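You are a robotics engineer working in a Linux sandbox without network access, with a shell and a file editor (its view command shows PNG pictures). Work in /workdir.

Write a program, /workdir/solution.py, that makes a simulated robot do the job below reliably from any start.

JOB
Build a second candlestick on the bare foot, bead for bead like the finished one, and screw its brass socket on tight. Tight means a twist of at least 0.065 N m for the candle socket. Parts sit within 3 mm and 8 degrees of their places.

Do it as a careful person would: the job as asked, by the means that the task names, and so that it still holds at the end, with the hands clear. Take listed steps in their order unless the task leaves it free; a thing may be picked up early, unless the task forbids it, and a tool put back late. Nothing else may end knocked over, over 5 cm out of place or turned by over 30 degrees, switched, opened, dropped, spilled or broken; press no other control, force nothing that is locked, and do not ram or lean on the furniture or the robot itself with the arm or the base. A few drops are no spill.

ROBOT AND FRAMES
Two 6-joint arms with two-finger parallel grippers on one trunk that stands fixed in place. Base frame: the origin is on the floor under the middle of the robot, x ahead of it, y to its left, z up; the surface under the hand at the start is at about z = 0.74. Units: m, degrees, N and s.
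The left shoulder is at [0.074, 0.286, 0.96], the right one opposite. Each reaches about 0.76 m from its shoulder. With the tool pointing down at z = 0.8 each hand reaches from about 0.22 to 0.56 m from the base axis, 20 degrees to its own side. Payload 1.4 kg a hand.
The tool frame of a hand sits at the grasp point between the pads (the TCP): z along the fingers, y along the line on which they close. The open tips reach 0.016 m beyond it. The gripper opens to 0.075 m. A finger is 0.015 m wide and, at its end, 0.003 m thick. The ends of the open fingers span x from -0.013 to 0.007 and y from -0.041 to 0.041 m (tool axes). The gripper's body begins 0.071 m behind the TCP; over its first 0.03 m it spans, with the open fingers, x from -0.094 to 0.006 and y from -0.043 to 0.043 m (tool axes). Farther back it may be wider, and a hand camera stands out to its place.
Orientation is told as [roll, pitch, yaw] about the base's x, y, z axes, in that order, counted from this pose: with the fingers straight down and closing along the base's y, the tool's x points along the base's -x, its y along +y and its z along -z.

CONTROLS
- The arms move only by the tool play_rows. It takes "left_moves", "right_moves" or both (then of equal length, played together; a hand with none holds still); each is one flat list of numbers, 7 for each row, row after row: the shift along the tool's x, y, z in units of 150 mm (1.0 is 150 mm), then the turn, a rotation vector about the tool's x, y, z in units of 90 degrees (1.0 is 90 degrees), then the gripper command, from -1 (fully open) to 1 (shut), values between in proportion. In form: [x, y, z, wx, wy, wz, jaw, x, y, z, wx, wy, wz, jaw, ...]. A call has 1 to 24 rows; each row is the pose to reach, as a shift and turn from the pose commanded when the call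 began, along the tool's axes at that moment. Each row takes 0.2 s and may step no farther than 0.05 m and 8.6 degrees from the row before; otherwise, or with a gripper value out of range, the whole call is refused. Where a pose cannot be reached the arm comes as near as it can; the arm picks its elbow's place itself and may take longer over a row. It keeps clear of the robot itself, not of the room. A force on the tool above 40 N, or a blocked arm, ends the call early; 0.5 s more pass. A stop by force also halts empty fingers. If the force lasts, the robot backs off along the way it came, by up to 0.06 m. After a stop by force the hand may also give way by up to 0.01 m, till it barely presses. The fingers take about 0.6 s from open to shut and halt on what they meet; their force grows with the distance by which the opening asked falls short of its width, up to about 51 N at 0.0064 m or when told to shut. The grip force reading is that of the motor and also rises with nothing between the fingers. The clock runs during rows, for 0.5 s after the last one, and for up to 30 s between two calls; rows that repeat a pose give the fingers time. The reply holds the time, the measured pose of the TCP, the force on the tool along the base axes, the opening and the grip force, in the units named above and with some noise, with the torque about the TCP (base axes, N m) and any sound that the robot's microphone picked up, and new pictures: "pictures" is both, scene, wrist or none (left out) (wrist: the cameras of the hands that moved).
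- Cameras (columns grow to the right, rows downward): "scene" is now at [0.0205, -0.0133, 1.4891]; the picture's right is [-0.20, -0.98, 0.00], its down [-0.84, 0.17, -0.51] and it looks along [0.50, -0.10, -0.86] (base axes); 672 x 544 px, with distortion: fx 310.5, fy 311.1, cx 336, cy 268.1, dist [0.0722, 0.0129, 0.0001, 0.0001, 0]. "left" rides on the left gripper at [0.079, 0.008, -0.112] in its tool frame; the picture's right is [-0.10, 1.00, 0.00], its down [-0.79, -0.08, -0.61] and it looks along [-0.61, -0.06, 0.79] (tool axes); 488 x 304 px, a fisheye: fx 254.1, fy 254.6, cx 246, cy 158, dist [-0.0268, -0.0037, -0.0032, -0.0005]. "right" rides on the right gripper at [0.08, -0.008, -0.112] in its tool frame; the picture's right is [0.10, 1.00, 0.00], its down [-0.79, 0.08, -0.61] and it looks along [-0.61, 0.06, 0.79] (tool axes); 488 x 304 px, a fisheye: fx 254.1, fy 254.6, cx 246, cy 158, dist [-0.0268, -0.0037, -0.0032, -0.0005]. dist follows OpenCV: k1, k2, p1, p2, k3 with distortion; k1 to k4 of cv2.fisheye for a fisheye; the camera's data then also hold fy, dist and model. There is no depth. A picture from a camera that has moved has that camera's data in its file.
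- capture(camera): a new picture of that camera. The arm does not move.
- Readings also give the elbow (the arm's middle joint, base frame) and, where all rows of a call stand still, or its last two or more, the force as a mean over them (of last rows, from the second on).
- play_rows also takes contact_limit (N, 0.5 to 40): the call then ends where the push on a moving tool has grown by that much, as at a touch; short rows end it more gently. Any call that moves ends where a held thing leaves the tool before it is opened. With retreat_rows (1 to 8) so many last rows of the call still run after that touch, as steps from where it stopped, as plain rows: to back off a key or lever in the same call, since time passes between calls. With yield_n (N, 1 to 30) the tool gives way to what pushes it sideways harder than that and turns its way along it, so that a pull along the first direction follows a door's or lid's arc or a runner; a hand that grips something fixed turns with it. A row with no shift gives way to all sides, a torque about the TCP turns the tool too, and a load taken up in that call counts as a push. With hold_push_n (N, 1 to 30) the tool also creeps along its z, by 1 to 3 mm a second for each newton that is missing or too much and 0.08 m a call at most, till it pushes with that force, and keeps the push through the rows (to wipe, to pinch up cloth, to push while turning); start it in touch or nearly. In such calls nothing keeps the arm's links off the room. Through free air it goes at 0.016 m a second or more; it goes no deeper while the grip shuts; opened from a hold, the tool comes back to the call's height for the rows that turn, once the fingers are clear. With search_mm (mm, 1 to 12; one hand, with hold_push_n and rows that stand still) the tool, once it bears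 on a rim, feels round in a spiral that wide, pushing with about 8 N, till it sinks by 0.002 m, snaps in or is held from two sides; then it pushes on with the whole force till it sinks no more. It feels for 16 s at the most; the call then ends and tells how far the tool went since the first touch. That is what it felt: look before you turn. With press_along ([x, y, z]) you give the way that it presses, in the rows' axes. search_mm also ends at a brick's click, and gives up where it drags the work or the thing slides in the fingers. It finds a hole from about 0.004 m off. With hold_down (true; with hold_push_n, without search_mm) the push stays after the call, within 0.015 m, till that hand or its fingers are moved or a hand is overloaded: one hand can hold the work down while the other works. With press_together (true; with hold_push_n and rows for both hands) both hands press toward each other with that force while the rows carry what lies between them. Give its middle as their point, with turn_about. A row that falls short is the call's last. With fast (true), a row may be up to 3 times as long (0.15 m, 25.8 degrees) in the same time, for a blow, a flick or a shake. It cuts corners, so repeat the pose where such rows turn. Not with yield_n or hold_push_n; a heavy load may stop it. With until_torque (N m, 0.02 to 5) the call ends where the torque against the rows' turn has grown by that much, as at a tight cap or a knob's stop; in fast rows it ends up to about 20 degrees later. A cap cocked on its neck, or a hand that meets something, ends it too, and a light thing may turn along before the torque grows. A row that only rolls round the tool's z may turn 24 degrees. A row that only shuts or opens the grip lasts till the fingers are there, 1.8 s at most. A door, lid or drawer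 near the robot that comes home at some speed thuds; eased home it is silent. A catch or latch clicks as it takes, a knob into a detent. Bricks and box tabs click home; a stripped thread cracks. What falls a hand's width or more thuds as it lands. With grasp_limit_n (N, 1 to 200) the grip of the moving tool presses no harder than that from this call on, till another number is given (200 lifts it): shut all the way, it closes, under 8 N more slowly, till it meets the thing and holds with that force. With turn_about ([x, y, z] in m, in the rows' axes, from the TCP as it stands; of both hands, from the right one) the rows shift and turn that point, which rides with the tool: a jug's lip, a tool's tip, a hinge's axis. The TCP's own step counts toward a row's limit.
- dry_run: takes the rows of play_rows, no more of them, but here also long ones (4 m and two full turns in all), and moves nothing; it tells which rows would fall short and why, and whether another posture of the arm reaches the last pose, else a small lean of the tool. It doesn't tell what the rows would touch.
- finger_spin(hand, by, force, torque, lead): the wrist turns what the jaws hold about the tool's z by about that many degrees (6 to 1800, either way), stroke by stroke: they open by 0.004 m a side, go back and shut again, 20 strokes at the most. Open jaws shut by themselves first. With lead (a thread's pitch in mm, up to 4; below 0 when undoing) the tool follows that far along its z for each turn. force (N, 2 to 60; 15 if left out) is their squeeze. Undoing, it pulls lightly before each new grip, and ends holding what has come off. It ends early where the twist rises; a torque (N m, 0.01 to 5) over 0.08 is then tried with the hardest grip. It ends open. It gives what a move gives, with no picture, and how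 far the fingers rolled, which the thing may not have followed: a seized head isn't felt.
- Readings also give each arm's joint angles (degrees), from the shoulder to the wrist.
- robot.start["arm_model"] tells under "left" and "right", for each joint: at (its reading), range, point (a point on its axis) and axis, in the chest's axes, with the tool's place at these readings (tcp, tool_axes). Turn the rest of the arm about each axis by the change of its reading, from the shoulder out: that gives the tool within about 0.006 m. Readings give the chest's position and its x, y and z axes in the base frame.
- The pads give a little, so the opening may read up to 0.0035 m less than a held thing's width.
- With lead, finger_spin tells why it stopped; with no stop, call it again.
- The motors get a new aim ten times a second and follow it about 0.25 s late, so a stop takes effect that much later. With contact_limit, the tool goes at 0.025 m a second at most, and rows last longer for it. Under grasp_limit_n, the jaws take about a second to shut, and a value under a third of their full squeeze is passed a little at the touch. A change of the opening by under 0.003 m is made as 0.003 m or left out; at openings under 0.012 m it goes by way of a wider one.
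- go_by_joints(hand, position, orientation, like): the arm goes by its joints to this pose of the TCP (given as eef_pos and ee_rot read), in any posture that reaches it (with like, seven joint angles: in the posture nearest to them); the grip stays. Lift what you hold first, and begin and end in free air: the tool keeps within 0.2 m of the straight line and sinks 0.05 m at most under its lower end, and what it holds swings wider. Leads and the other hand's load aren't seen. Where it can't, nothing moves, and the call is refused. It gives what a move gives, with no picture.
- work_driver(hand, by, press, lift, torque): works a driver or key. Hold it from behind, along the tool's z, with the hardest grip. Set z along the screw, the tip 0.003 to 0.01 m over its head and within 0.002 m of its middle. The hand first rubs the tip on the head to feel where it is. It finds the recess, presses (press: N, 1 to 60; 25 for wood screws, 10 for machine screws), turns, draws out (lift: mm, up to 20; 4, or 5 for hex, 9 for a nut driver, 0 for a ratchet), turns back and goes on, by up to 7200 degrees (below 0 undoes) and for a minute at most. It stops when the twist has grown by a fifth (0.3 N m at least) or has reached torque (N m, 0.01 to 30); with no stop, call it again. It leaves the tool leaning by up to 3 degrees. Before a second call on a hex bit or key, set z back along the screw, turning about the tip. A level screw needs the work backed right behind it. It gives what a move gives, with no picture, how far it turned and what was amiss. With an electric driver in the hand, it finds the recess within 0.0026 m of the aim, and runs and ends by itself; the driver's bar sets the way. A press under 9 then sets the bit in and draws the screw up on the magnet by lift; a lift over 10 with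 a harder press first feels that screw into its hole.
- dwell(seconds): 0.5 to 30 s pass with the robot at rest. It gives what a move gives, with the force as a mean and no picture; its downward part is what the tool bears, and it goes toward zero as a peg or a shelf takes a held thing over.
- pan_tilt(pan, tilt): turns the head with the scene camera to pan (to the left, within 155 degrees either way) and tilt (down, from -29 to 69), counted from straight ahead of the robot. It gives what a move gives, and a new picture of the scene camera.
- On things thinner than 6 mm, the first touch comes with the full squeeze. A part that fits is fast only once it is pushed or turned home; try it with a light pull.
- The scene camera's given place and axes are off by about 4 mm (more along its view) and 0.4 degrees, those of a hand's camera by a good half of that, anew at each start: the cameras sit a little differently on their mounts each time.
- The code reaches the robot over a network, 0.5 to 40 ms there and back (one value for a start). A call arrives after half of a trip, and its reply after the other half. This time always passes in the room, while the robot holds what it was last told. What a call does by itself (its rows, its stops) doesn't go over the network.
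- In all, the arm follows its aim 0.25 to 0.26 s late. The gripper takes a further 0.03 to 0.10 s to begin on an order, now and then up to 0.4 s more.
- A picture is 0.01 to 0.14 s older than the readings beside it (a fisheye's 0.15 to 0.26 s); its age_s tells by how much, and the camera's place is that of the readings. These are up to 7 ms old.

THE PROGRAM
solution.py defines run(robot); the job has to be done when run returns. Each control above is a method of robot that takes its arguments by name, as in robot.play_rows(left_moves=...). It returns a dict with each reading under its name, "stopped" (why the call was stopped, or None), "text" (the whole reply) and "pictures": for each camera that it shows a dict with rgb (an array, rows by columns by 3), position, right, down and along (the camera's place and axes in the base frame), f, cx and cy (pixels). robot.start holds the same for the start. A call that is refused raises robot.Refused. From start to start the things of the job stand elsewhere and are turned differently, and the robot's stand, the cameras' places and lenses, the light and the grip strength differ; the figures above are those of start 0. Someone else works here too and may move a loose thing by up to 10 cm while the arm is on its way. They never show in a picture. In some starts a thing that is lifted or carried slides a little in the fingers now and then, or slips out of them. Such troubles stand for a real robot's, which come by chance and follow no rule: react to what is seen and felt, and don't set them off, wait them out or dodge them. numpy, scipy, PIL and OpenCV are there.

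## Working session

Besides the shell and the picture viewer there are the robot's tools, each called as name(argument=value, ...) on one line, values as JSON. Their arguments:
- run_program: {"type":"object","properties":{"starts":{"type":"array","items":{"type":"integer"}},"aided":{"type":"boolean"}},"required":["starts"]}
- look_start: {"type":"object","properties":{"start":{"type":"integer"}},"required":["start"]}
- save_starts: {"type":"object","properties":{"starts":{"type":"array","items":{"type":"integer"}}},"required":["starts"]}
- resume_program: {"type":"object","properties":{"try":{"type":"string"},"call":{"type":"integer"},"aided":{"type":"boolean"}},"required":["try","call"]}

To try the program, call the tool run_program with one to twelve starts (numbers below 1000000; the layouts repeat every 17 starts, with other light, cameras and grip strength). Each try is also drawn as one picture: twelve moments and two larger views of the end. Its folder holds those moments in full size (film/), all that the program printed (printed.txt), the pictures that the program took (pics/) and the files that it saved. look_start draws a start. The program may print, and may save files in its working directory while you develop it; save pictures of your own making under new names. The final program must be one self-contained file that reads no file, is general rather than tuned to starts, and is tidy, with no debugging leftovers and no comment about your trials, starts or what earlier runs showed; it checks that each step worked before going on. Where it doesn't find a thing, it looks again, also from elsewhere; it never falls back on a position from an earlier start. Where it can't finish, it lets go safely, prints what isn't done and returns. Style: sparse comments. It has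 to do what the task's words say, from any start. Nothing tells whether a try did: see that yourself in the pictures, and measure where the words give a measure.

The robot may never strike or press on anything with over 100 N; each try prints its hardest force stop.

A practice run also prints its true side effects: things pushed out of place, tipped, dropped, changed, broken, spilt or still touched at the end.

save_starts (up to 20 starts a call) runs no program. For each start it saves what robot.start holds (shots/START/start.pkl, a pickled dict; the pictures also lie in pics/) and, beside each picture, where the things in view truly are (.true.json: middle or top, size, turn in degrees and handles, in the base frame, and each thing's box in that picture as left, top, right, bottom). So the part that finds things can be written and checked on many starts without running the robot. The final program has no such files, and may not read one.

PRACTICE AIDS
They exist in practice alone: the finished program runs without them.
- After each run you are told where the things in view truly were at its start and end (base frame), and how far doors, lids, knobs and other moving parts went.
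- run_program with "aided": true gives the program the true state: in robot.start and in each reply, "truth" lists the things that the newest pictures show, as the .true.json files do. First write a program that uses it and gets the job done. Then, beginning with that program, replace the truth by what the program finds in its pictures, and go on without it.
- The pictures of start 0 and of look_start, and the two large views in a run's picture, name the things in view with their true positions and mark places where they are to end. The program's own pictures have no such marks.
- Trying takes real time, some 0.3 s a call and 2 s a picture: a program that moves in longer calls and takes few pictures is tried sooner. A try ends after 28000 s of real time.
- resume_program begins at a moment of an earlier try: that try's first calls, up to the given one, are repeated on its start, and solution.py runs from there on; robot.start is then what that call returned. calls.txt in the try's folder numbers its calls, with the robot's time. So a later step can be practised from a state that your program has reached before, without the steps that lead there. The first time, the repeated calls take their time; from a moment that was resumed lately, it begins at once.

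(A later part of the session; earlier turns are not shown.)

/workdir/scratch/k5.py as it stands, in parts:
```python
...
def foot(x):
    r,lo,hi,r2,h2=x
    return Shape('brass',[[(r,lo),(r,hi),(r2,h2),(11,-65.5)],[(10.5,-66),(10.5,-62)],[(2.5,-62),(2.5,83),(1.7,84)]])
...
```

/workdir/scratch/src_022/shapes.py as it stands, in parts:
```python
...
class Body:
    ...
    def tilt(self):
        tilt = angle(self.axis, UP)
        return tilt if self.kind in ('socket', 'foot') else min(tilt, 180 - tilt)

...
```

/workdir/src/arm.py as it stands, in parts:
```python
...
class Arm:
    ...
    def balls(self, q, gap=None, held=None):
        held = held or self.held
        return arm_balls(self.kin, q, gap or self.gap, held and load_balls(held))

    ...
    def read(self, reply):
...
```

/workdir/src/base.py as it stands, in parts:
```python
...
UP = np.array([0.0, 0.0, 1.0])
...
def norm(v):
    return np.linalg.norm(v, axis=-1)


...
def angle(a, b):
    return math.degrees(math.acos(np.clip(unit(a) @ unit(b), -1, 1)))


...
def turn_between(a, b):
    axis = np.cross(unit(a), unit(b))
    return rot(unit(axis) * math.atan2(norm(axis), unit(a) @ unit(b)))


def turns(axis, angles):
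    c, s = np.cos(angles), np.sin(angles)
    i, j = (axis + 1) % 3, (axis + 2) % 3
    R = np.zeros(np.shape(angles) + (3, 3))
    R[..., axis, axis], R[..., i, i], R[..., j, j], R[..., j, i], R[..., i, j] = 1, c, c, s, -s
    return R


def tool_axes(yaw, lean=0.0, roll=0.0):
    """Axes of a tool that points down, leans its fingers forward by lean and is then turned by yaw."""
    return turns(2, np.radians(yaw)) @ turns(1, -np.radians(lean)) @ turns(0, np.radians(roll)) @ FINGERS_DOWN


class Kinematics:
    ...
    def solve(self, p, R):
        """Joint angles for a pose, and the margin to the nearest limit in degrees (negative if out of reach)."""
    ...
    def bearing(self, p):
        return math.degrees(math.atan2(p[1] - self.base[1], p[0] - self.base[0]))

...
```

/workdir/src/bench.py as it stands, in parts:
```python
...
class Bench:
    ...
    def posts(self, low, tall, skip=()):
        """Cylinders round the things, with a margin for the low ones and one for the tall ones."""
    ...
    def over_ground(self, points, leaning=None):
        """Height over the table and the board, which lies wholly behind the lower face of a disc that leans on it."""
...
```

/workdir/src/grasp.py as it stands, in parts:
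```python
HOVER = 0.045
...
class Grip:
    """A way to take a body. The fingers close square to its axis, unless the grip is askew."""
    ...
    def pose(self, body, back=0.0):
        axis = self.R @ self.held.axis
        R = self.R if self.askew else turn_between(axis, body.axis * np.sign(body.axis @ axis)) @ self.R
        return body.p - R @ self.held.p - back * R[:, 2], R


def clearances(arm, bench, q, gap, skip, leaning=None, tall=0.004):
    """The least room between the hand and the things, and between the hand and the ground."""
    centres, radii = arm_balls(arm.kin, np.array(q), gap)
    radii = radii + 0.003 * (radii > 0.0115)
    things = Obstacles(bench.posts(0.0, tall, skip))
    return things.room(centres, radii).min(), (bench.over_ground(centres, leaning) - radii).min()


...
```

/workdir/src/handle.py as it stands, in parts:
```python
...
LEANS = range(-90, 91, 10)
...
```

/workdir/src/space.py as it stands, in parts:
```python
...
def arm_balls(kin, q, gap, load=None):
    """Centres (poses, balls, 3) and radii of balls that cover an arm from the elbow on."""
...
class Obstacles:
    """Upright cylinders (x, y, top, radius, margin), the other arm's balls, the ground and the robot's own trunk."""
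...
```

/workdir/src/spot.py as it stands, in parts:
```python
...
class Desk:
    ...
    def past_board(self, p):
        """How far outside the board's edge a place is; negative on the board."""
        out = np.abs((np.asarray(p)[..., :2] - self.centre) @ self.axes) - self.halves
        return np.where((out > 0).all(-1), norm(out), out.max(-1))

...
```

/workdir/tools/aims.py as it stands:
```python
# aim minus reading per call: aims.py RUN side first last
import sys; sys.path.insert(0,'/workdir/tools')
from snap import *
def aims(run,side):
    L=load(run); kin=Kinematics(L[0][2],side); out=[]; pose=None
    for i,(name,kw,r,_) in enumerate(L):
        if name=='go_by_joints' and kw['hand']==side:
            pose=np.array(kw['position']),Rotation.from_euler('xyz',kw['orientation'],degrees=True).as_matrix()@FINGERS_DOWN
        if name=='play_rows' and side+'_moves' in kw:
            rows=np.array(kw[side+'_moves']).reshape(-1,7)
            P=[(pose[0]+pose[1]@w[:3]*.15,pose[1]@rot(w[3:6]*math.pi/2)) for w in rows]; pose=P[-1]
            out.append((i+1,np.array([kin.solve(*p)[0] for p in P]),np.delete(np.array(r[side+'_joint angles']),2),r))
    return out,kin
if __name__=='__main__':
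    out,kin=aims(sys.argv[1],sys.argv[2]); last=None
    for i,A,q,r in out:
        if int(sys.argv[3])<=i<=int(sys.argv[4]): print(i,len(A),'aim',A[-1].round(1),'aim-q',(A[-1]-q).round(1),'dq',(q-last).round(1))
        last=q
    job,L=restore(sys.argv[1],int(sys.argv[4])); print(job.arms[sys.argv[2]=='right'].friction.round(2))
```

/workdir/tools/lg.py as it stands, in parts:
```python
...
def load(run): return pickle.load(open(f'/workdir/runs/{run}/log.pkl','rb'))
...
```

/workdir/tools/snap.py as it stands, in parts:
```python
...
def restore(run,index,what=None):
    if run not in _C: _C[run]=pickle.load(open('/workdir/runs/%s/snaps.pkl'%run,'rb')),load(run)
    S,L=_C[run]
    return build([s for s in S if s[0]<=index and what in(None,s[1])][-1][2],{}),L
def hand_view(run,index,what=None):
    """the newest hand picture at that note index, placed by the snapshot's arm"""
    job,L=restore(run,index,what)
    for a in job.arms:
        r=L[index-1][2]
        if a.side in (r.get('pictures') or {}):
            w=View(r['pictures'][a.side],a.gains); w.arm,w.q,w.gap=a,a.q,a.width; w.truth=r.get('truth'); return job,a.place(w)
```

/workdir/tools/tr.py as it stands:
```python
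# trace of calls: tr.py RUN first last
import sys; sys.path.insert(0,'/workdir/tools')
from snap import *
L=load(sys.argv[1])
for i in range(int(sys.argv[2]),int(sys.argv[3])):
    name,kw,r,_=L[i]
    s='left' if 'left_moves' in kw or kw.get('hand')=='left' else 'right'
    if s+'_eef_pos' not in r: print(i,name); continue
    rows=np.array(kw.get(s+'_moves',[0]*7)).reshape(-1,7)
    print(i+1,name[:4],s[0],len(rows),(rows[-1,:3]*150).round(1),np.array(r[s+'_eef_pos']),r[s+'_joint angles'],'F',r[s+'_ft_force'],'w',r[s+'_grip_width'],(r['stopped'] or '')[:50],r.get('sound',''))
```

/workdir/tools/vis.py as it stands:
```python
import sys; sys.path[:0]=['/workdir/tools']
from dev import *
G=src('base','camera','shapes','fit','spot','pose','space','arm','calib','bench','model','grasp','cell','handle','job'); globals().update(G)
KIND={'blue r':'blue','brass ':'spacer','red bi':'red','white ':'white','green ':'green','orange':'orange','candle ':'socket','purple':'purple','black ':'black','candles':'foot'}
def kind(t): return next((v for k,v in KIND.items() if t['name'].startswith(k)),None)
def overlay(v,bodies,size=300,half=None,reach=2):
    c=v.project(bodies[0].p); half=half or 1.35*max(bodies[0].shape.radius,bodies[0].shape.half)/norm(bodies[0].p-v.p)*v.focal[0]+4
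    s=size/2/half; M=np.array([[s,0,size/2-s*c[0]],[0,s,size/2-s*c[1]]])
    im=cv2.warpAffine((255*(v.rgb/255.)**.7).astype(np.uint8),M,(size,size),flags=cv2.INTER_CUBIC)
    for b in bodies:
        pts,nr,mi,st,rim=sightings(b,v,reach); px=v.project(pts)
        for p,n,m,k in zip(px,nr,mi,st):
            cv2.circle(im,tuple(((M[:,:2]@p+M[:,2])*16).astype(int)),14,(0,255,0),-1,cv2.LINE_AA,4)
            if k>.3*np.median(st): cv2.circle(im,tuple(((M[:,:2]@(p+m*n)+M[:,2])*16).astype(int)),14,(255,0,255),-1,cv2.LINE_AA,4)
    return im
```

```bash
cd /workdir && python3 tools/aims.py 026_start15 right 183 200; python3 tools/tr.py 026_start15 184 189 | cut -c1-200; python3 tools/aims.py 026_start13 left 127 138;  python3 tools/tr.py 026_start13 128 133 | cut -c1-200
```

```text
183 9 aim [44.1 57.2 60.1 54.5 89.6 28.3] aim-q [ 0.3  2.4 -2.5 -0.6  1.1  0.5] dq [16.9 11.4 -8.4 -2.6  0.2  8.8]
184 1 aim [44.1 57.2 60.1 54.5 89.6 28.3] aim-q [ 0.3  2.4 -2.4 -0.6  1.1  0.5] dq [ 0.   0.  -0.1  0.   0.   0. ]
185 12 aim [42.9 61.5 65.1 47.8 86.8 26.9] aim-q [-0.4  1.6  0.8 -2.2 -1.1 -0.5] dq [-0.5  5.1  1.8 -5.1 -0.6 -0.4]
186 3 aim [43.5 59.4 64.1 47.2 88.1 27.5] aim-q [ 0.1 -0.3 -0.2 -2.9 -0.1  0. ] dq [ 0.1 -0.2  0.   0.1  0.3  0.1]
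187 3 aim [43.4 59.3 64.1 47.1 88.2 27.5] aim-q [-0.  -0.4 -0.2 -3.   0.1  0. ] dq [ 0.   0.   0.   0.  -0.1  0. ]
188 3 aim [43.3 59.3 64.  46.9 88.1 27.5] aim-q [-0.1 -0.3 -0.4 -3.2  0.   0. ] dq [ 0.  -0.1  0.1  0.   0.   0. ]
189 3 aim [43.4 59.3 64.1 47.3 88.1 27.5] aim-q [ 0.  -0.4 -0.1 -2.9  0.   0. ] dq [ 0.   0.1 -0.2  0.1  0.   0. ]
190 3 aim [43.4 59.3 63.9 47.3 88.1 27.5] aim-q [-0.  -0.4 -0.3 -2.8  0.   0. ] dq [ 0.   0.   0.  -0.1  0.   0. ]
191 3 aim [43.5 59.3 64.  47.2 88.1 27.5] aim-q [ 0.1 -0.4 -0.2 -2.9  0.   0. ] dq [0. 0. 0. 0. 0. 0.]
192 3 aim [43.3 59.3 64.  47.5 86.4 27.5] aim-q [ 0.  -0.3 -0.3 -2.4 -1.2  0. ] dq [-0.1 -0.1  0.1 -0.2 -0.5  0. ]
193 3 aim [43.4 59.3 64.1 47.5 87.8 27.5] aim-q [-0.  -0.4 -0.1 -2.4  0.1  0. ] dq [ 0.1  0.1 -0.1  0.   0.1  0. ]
194 3 aim [43.4 59.3 64.  47.4 87.7 27.5] aim-q [ 0.  -0.3 -0.2 -2.5 -0.   0. ] dq [ 0.  -0.1  0.   0.   0.   0. ]
195 3 aim [43.5 59.3 64.  47.4 89.7 27.5] aim-q [ 0.  -0.4  0.  -2.7  1.7  0. ] dq [ 0.1  0.1 -0.2  0.2  0.3  0. ]
196 3 aim [43.5 59.4 63.8 47.4 89.7 27.5] aim-q [-0.  -0.3 -0.4 -2.6  1.7  0. ] dq [ 0.   0.   0.2 -0.1  0.   0. ]
197 3 aim [43.5 59.3 63.9 47.4 89.9 27.5] aim-q [ 0.  -0.4 -0.2 -2.6  1.9  0. ] dq [ 0.   0.  -0.1  0.   0.   0. ]
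198 4 aim [43.5 59.3 63.9 50.1 87.8 27.5] aim-q [-0.  -0.4 -0.2  0.   0.1  0. ] dq [ 0.   0.   0.   0.1 -0.3  0. ]
199 4 aim [43.5 59.3 63.9 50.1 87.8 27.5] aim-q [-0.  -0.4 -0.2  0.   0.1  0. ] dq [0. 0. 0. 0. 0. 0.]
200 9 aim [42.8 53.5 59.1 58.6 87.8 26.8] aim-q [-0.3 -2.5 -1.1  1.   0.1 -0.5] dq [-0.4 -3.7 -3.9  7.5  0.  -0.2]
[[ 0.4   0.46  0.93  1.03  1.23  0.68]
 [-0.36 -0.71 -1.33 -1.09 -1.22 -0.59]]
185 play r 12 [ 17.  -12.7  51.6] [0.384 0.041 0.762] [43.3, 59.9, 0.0, 64.3, 50.0, 87.9, 27.4] F [-2.2, 0.3, 5.0] w 0.0538  
186 play r 3 [-14.3  10.3 -18.1] [0.384 0.042 0.764] [43.4, 59.7, 0.0, 64.3, 50.1, 88.2, 27.5] F [-3.7, -2.9, 0.8] w 0.0538  
187 play r 3 [-1.8 -0.5 -0.7] [0.385 0.042 0.764] [43.4, 59.7, 0.0, 64.3, 50.1, 88.1, 27.5] F [-3.2, -1.7, -0.4] w 0.0538  
188 play r 3 [-0.6  0.3  0. ] [0.385 0.042 0.764] [43.4, 59.6, 0.0, 64.4, 50.1, 88.1, 27.5] F [-4.8, -4.3, 0.4] w 0.0538  
189 play r 3 [ 2.  -0.4 -0.2] [0.385 0.042 0.764] [43.4, 59.7, 0.0, 64.2, 50.2, 88.1, 27.5] F [1.3, 0.7, 0.5] w 0.0538  
127 9 aim [44.7 48.7 82.1 69.9 85.9 48.3] aim-q [ 0.2  1.7 -1.3  1.3 -1.   0.7] dq [  0.1  12.  -19.6  26.8  -2.5   2.6]
128 1 aim [44.7 48.7 82.1 69.9 85.9 48.3] aim-q [ 0.2  1.7 -1.3  1.3 -1.   0.7] dq [0. 0. 0. 0. 0. 0.]
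129 11 aim [44.7 51.1 90.9 58.6 88.4 46.6] aim-q [ 0.2  1.8  1.  -1.9  1.  -0.7] dq [ 0.   2.3  6.5 -8.1  0.5 -0.3]
130 3 aim [44.4 51.2 89.7 60.5 87.2 47.3] aim-q [-0.   1.9 -0.1 -0.1 -0.   0. ] dq [-0.1  0.  -0.1  0.1 -0.2  0. ]
131 3 aim [44.6 51.2 91.  60.6 87.2 47.3] aim-q [ 0.2  1.8  0.3 -0.1 -0.  -0. ] dq [0.  0.1 0.9 0.1 0.  0. ]
132 3 aim [44.3 49.2 90.5 57.8 87.2 47.3] aim-q [ 0.  -0.2 -0.2 -2.6  0.1 -0. ] dq [-0.1  0.   0.  -0.3 -0.1  0. ]
133 3 aim [44.3 49.2 90.5 57.8 88.5 47.3] aim-q [ 0.  -0.2 -0.2 -2.6  1.2 -0. ] dq [0.  0.  0.  0.  0.2 0. ]
134 3 aim [44.2 49.2 90.5 57.6 88.7 47.3] aim-q [-0.  -0.2 -0.2 -2.8  1.4 -0. ] dq [-0.1  0.   0.   0.   0.   0. ]
135 3 aim [44.2 49.2 90.5 57.8 87.1 47.3] aim-q [-0.1 -0.2 -0.2 -2.7 -0.1 -0. ] dq [ 0.1  0.   0.   0.1 -0.1  0. ]
136 3 aim [44.5 49.2 90.5 57.6 87.2 47.3] aim-q [-0.  -0.2 -0.2 -2.9  0.1 -0.1] dq [ 0.2  0.   0.   0.  -0.1  0.1]
137 3 aim [44.5 49.2 90.5 57.5 87.1 47.4] aim-q [ 0.1 -0.1 -0.2 -2.9 -0.   0.1] dq [-0.1 -0.1  0.  -0.1  0.  -0.1]
138 3 aim [44.4 49.2 90.5 60.4 87.1 47.3] aim-q [-0.  -0.1 -0.2 -0.2 -0.  -0. ] dq [0.  0.  0.  0.2 0.  0. ]
[[ 0.41  0.39  0.74  1.07  1.05  0.72]
 [-0.39 -0.54 -1.22 -0.74 -1.07 -0.77]]
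129 play l 11 [-8.2  8.8 54.6] [0.258 0.049 0.771] [44.5, 49.3, 0.0, 89.9, 60.5, 87.4, 47.3] F [2.4, -1.1, 6.3] w 0.0498  
130 play l 3 [ 2.3 -0.9 -5.7] [0.258 0.049 0.772] [44.4, 49.3, 0.0, 89.8, 60.6, 87.2, 47.3] F [-0.8, 1.3, 5.4] w 0.0498  
131 play l 3 [5.6 5.1 4.9] [0.254 0.053 0.769] [44.4, 49.4, 0.0, 90.7, 60.7, 87.2, 47.3] F [0.5, -0.1, 3.3] w 0.0501  
132 play l 3 [-12.  -11.9 -13.2] [0.255 0.053 0.77 ] [44.3, 49.4, 0.0, 90.7, 60.4, 87.1, 47.3] F [1.2, -0.4, 0.5] w 0.0498  
133 play l 3 [-2.7  2.5  0.7] [0.256 0.053 0.77 ] [44.3, 49.4, 0.0, 90.7, 60.4, 87.3, 47.3] F [0.2, -1.3, 0.7] w 0.0498  
```

```bash
cd /workdir && cat > scratch/s3.py <<'EOF'
import sys,glob; sys.path.insert(0,'/workdir/tools')
from snap import *
for d in sorted(glob.glob('runs/02[56]_*')):
    run=d.split('/')[1]; job,L=restore(run,70,'model'); desk=job.bench.desk
    T=L[0][2]['truth']; B=[t for x in L[:12] for t in x[2].get('truth') or [] if 'board' in t['name']][0]
    # offset of my frame
    offs=[b.p-np.array(t['centre']) for b in job.bench.things for x in L[:12] for t in x[2].get('truth') or [] if kind(t)==b.kind and norm(b.p-t['centre'])<.015]
    off=np.median(offs,0)[:2]; A=turns(2,math.radians(B['yaw']))[:2,:2]
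    mids=[np.array(B['centre'][:2])+off+A@e for e in ([0,-.105],[0,.105],[-.25,0],[.25,0],[.2,-.105],[-.2,-.105],[.2,.105],[-.2,.105])]
    print(run,B['size'] if 'size' in B else '',(off*1000).round(0),(desk.past_board(np.array(mids))*1000).round(0),mids[0].round(2))
EOF
python3 scratch/s3.py; grep -B2 -A1 'hover' runs/026_start15/notes.txt | sed -n '/178/,+3p'
```

```text
025_start0 [0.5, 0.21, 0.01] [-2. -1.] [-0.  0.  0.  0.  0. -0. -0.  0.] [ 0.31 -0.09]
025_start3 [0.5, 0.21, 0.01] [-2.  2.] [ 1. -0.  1.  1.  0.  2.  0. -1.] [ 0.26 -0.05]
025_start4 [0.5, 0.21, 0.01] [-3.  4.] [ 2. -2.  1.  0.  2.  2. -2. -1.] [0.36 0.04]
025_start6 [0.5, 0.21, 0.01] [-1. -1.] [-0.  1.  2.  1.  3. -3. -2.  4.] [ 0.4  -0.08]
025_start7 [0.5, 0.21, 0.01] [-0. -0.] [-1.  0. -1.  1.  2. -3. -2.  2.] [ 0.3  -0.01]
025_start8 [0.5, 0.21, 0.01] [-2. -0.] [ 2.  1. -1.  0.  3.  0. -0.  3.] [0.31 0.05]
026_start10 [0.5, 0.21, 0.01] [-2. -3.] [-0.  1. -1. -0.  1. -2. -1.  3.] [ 0.31 -0.05]
026_start11 [0.5, 0.21, 0.01] [-3. -1.] [ 1. -1. -0.  1.  1.  2.  0. -1.] [0.24 0.04]
026_start12 [0.5, 0.21, 0.01] [-2. -2.] [ 0.  2.  1.  0.  2. -2.  0.  3.] [ 0.41 -0.01]
026_start13 [0.5, 0.21, 0.01] [-2.  2.] [-1.  1. -0.  0. -1. -1.  1.  1.] [0.27 0.02]
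026_start14 [0.5, 0.21, 0.01] [-2.  0.] [ 1. -1.  1.  1.  0.  1. -0. -1.] [ 0.37 -0.07]
026_start15 [0.5, 0.21, 0.01] [-3.  4.] [ 0. -1. -1.  0.  1.  0. -1. -1.] [0.41 0.05]
026_start16 [0.5, 0.21, 0.01] [-2.  0.] [ 0.  1.  0.  0.  2. -2. -1.  3.] [ 0.26 -0.09]
026_start9 [0.5, 0.21, 0.01] [1. 1.] [-1.  1. -0.  1. -1. -0.  2.  1.] [ 0.36 -0.04]
[178 414s] examined red 2 [0.392 0.031 0.752] 1.2557 0.6773 vs [-3.   3.6  0. ] t0
[178 414s] grip red right 0 False 0.054 0.6139 0.6662
[184 433s] hover [0.812 0.017 0.032] 0.6388
[185 436s] homing [-6.3  2.9 -1.2] [-0.  -0.2 -0.2 -1.2  0.1  0. ]
```

```bash
cd /workdir && cat > scratch/h8.py <<'EOF'
import sys; sys.path.insert(0,'/workdir/tools')
from snap import *
ims=[]
for run,h,i,side in (('026_start15',184,188,1),('026_start13',128,131,0)):
    job,v=hand_view(run,h,'hover'); L=load(run); arm=job.arms[side]; arm.aim=None; arm.read(L[i-1][2]); p,R=arm.kin.pose(arm.q)
    c,r=arm.balls(arm.q); c=c[0]; g=job.bench.over_ground(c)-r
    print(p,R[:,0],R[:,1],R[:,2])
    for k in np.argsort(g)[:5]: print('  ',((c[k]-p)@R*1000).round(1),c[k],'past %.1f gap %.1f'%(job.bench.desk.past_board(c[k])*1000,g[k]*1000))
    print([(t['name'][:8],t['centre'],t['tilt']) for t in L[i-1][2].get('truth',[]) if norm(np.array(t['centre'])-p)<.07])
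    ims.append(v.rgb)
cv2.imwrite('scratch/m.png',np.hstack(ims)[...,::-1])
EOF
python3 scratch/h8.py
```

```text
[0.389 0.026 0.759] [-0.96  -0.278  0.001] [-0.278  0.96  -0.005] [ 0.    -0.005 -1.   ]
   [ -9. -30.   6.] [ 0.406 -0.     0.753] past 1.7 gap 0.3
   [ -2.5 -30.    6. ] [ 0.4   -0.002  0.753] past 8.0 gap 3.0
   [-2.  28.5 14.5] [0.383 0.054 0.745] past 24.7 gap 3.0
   [ 0.5 28.5 14.5] [0.381 0.053 0.745] past 27.1 gap 3.1
   [ 3.  28.5 14.5] [0.378 0.053 0.745] past 29.5 gap 3.1
[('red bico', [0.395, 0.027, 0.752], 0)]
[0.254 0.051 0.764] [-0.971 -0.083  0.223] [-0.028  0.97   0.242] [-0.236  0.229 -0.944]
   [ -9. -28.   6.] [0.262 0.026 0.75 ] past 5.2 gap -0.8
   [-16. -30.  -4.] [0.271 0.023 0.757] past -3.6 gap 2.3
   [ -2.  -26.5  14.5] [0.253 0.029 0.744] past 13.8 gap 2.3
   [  0.5 -26.5  14.5] [0.251 0.029 0.744] past 16.3 gap 2.9
   [  3.  -26.5  14.5] [0.248 0.029 0.745] past 18.7 gap 3.4
[('brass sp', [0.256, 0.048, 0.75], 29)]
```

View /workdir/scratch/m.png

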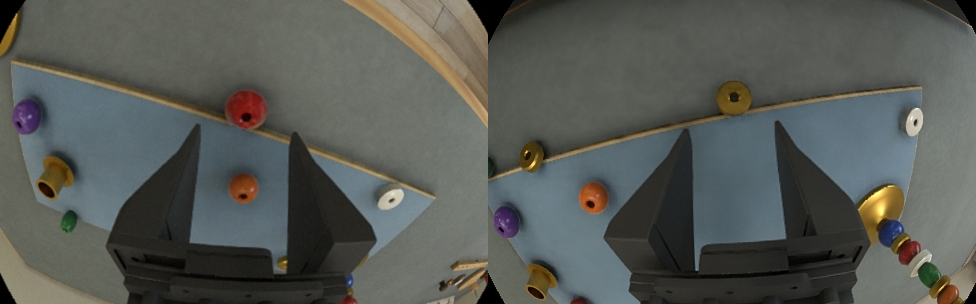

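```bash
cd /workdir && cat > scratch/h5.py <<'EOF'
import sys; sys.path.insert(0,'/workdir/tools')
from snap import *
job,L=restore(sys.argv[1],int(sys.argv[2]),'examined'); bench=job.bench
body=[b for b in bench.things if b.kind==sys.argv[3] and b.examined][-1]; print(body.p,body.axis,[(b.kind,b.p) for b in bench.things],bench.foot.p,bench.model.p,bench.model.examined,bench.model.axis)
upper=body.axis*np.sign(body.axis[2]); leaning = body if body.kind in ('spacer', 'white') and 5 < body.tilt() < 65 else None
for arm in job.arms:
  for lean in LEANS:
    best=[]
    for yaw in arm.kin.bearing(body.p)+np.arange(0,360,10):
        R=turn_between(UP+[1e-9,0,0],upper)@tool_axes(yaw,lean); slant=angle(R[:,2],-UP)
        if slant>75: continue
        grip=Grip(arm,body,R,lean,False)
        q,m=zip(*(arm.kin.solve(*grip.pose(body,b)) for b in (0,.02,HOVER)))
        if min(m)<2: continue
        room,floor=clearances(arm,bench,q,grip.width+.008,[body],leaning)
        c,r=arm_balls(arm.kin,np.array(q),grip.width+.008); O=Obstacles(bench.posts(0,.004,[body]))
        k=np.argmin([O.room(c[:,j:j+1],r[j:j+1]).min() for j in range(len(r))]); p,R=arm.kin.pose(q[0])
        best.append((round(min(room,floor*3),4),int(yaw-arm.kin.bearing(body.p)),round(room,4),round(floor,4),k,((c[0,k]-p)@R*1000).round().tolist()))
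    if best: print(arm.side,lean,len(best),*[[float(x) if np.ndim(x)==0 else x for x in b[1:]] for b in sorted(best)[::-1][:2]])
EOF
python3 scratch/h5.py 026_start15 340 spacer
```

```text
[0.579 0.163 0.755] [0. 0. 1.] [('orange', array([0.458, 0.054, 0.761])), ('socket', array([ 0.513, -0.13 ,  0.769])), ('spacer', array([0.579, 0.163, 0.755])), ('purple', array([ 0.453, -0.162,  0.764])), ('black', array([0.513, 0.151, 0.764]))] [ 0.361 -0.243  0.822] [0.564 0.242 0.834] True [-0.  0.  1.]
left -60 2 [240.0, -0.0296, -0.0489, 48.0, [-78.0, -15.0, -88.0]] [120.0, -0.0388, -0.0489, 67.0, [84.0, -0.0, -118.0]]
left -50 4 [250.0, -0.0185, -0.0303, 41.0, [-88.0, -35.0, -56.0]] [240.0, -0.022, -0.0303, 37.0, [-27.0, -30.0, -34.0]]
left -40 4 [250.0, -0.0125, -0.0198, 37.0, [-27.0, -30.0, -34.0]] [240.0, -0.0203, -0.0198, 37.0, [-27.0, -30.0, -34.0]]
left -30 4 [250.0, -0.0108, 0.0, 37.0, [-27.0, -30.0, -34.0]] [240.0, -0.0161, 0.0, 35.0, [-48.0, -30.0, -34.0]]
left -20 4 [250.0, -0.0058, 0.0016, 35.0, [-48.0, -29.0, -34.0]] [240.0, -0.0106, 0.0016, 35.0, [-48.0, -30.0, -34.0]]
left -10 2 [240.0, -0.001, 0.0021, 29.0, [-30.0, -25.0, -17.0]] [120.0, -0.0567, 0.0021, 61.0, [-44.0, -0.0, -175.0]]
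left 20 11 [320.0, -0.0105, 0.0019, 58.0, [-11.0, 45.0, -88.0]] [30.0, -0.0122, 0.0019, 54.0, [-44.0, 45.0, -88.0]]
left 30 13 [20.0, -0.0121, 0.0015, 50.0, [-78.0, 45.0, -88.0]] [30.0, -0.0122, 0.0015, 50.0, [-78.0, 45.0, -88.0]]
left 40 15 [50.0, -0.0063, 0.0011, 42.0, [-88.0, 34.0, -56.0]] [70.0, -0.0064, 0.0011, 42.0, [-88.0, 35.0, -56.0]]
left 50 15 [70.0, -0.0002, -0.0009, 40.0, [-6.0, 29.0, -34.0]] [40.0, -0.0002, -0.0009, 42.0, [-88.0, 35.0, -56.0]]
left 60 15 [290.0, -0.0543, -0.0161, 59.0, [-44.0, 0.0, -115.0]] [300.0, -0.054, -0.0188, 59.0, [-44.0, 0.0, -115.0]]
left 70 15 [350.0, -0.0179, -0.0426, 50.0, [-78.0, 45.0, -88.0]] [340.0, -0.0317, -0.0426, 50.0, [-78.0, 45.0, -88.0]]
right 50 5 [340.0, -0.0004, -0.0009, 42.0, [-88.0, 35.0, -56.0]] [20.0, 0.0004, -0.0009, 40.0, [-6.0, 30.0, -34.0]]
right 60 9 [350.0, -0.0099, -0.025, 67.0, [84.0, -0.0, -118.0]] [340.0, 0.0014, -0.025, 28.0, [2.0, 22.0, -4.0]]
right 70 9 [350.0, -0.0098, -0.0426, 28.0, [2.0, 22.0, -4.0]] [340.0, -0.0088, -0.0426, 28.0, [2.0, 22.0, -4.0]]
```

```bash
cd /workdir && ls && wc -l src/*.py && cat mk.sh
```

```text
__pycache__
mk.sh
pics
runs
scratch
shots
solution.py
src
start0
tools
   203 src/arm.py
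    72 src/arm0.py
   153 src/base.py
   102 src/bench.py
   143 src/calib.py
    51 src/camera.py
   137 src/cell.py
    82 src/fit.py
   137 src/grasp.py
   205 src/handle.py
   235 src/job.py
    63 src/model.py
    68 src/pose.py
    63 src/rec.py
   147 src/shapes.py
   140 src/space.py
   154 src/spot.py
  2155 total
#!/bin/sh
cd /workdir/src; cat base.py camera.py shapes.py fit.py spot.py pose.py space.py arm.py calib.py bench.py model.py grasp.py cell.py handle.py job.py rec.py ../scratch/$1.py > ../solution.py; cd ..; python3 -c "import runpy;runpy.run_path('solution.py')"; python3 tools/names.py
```

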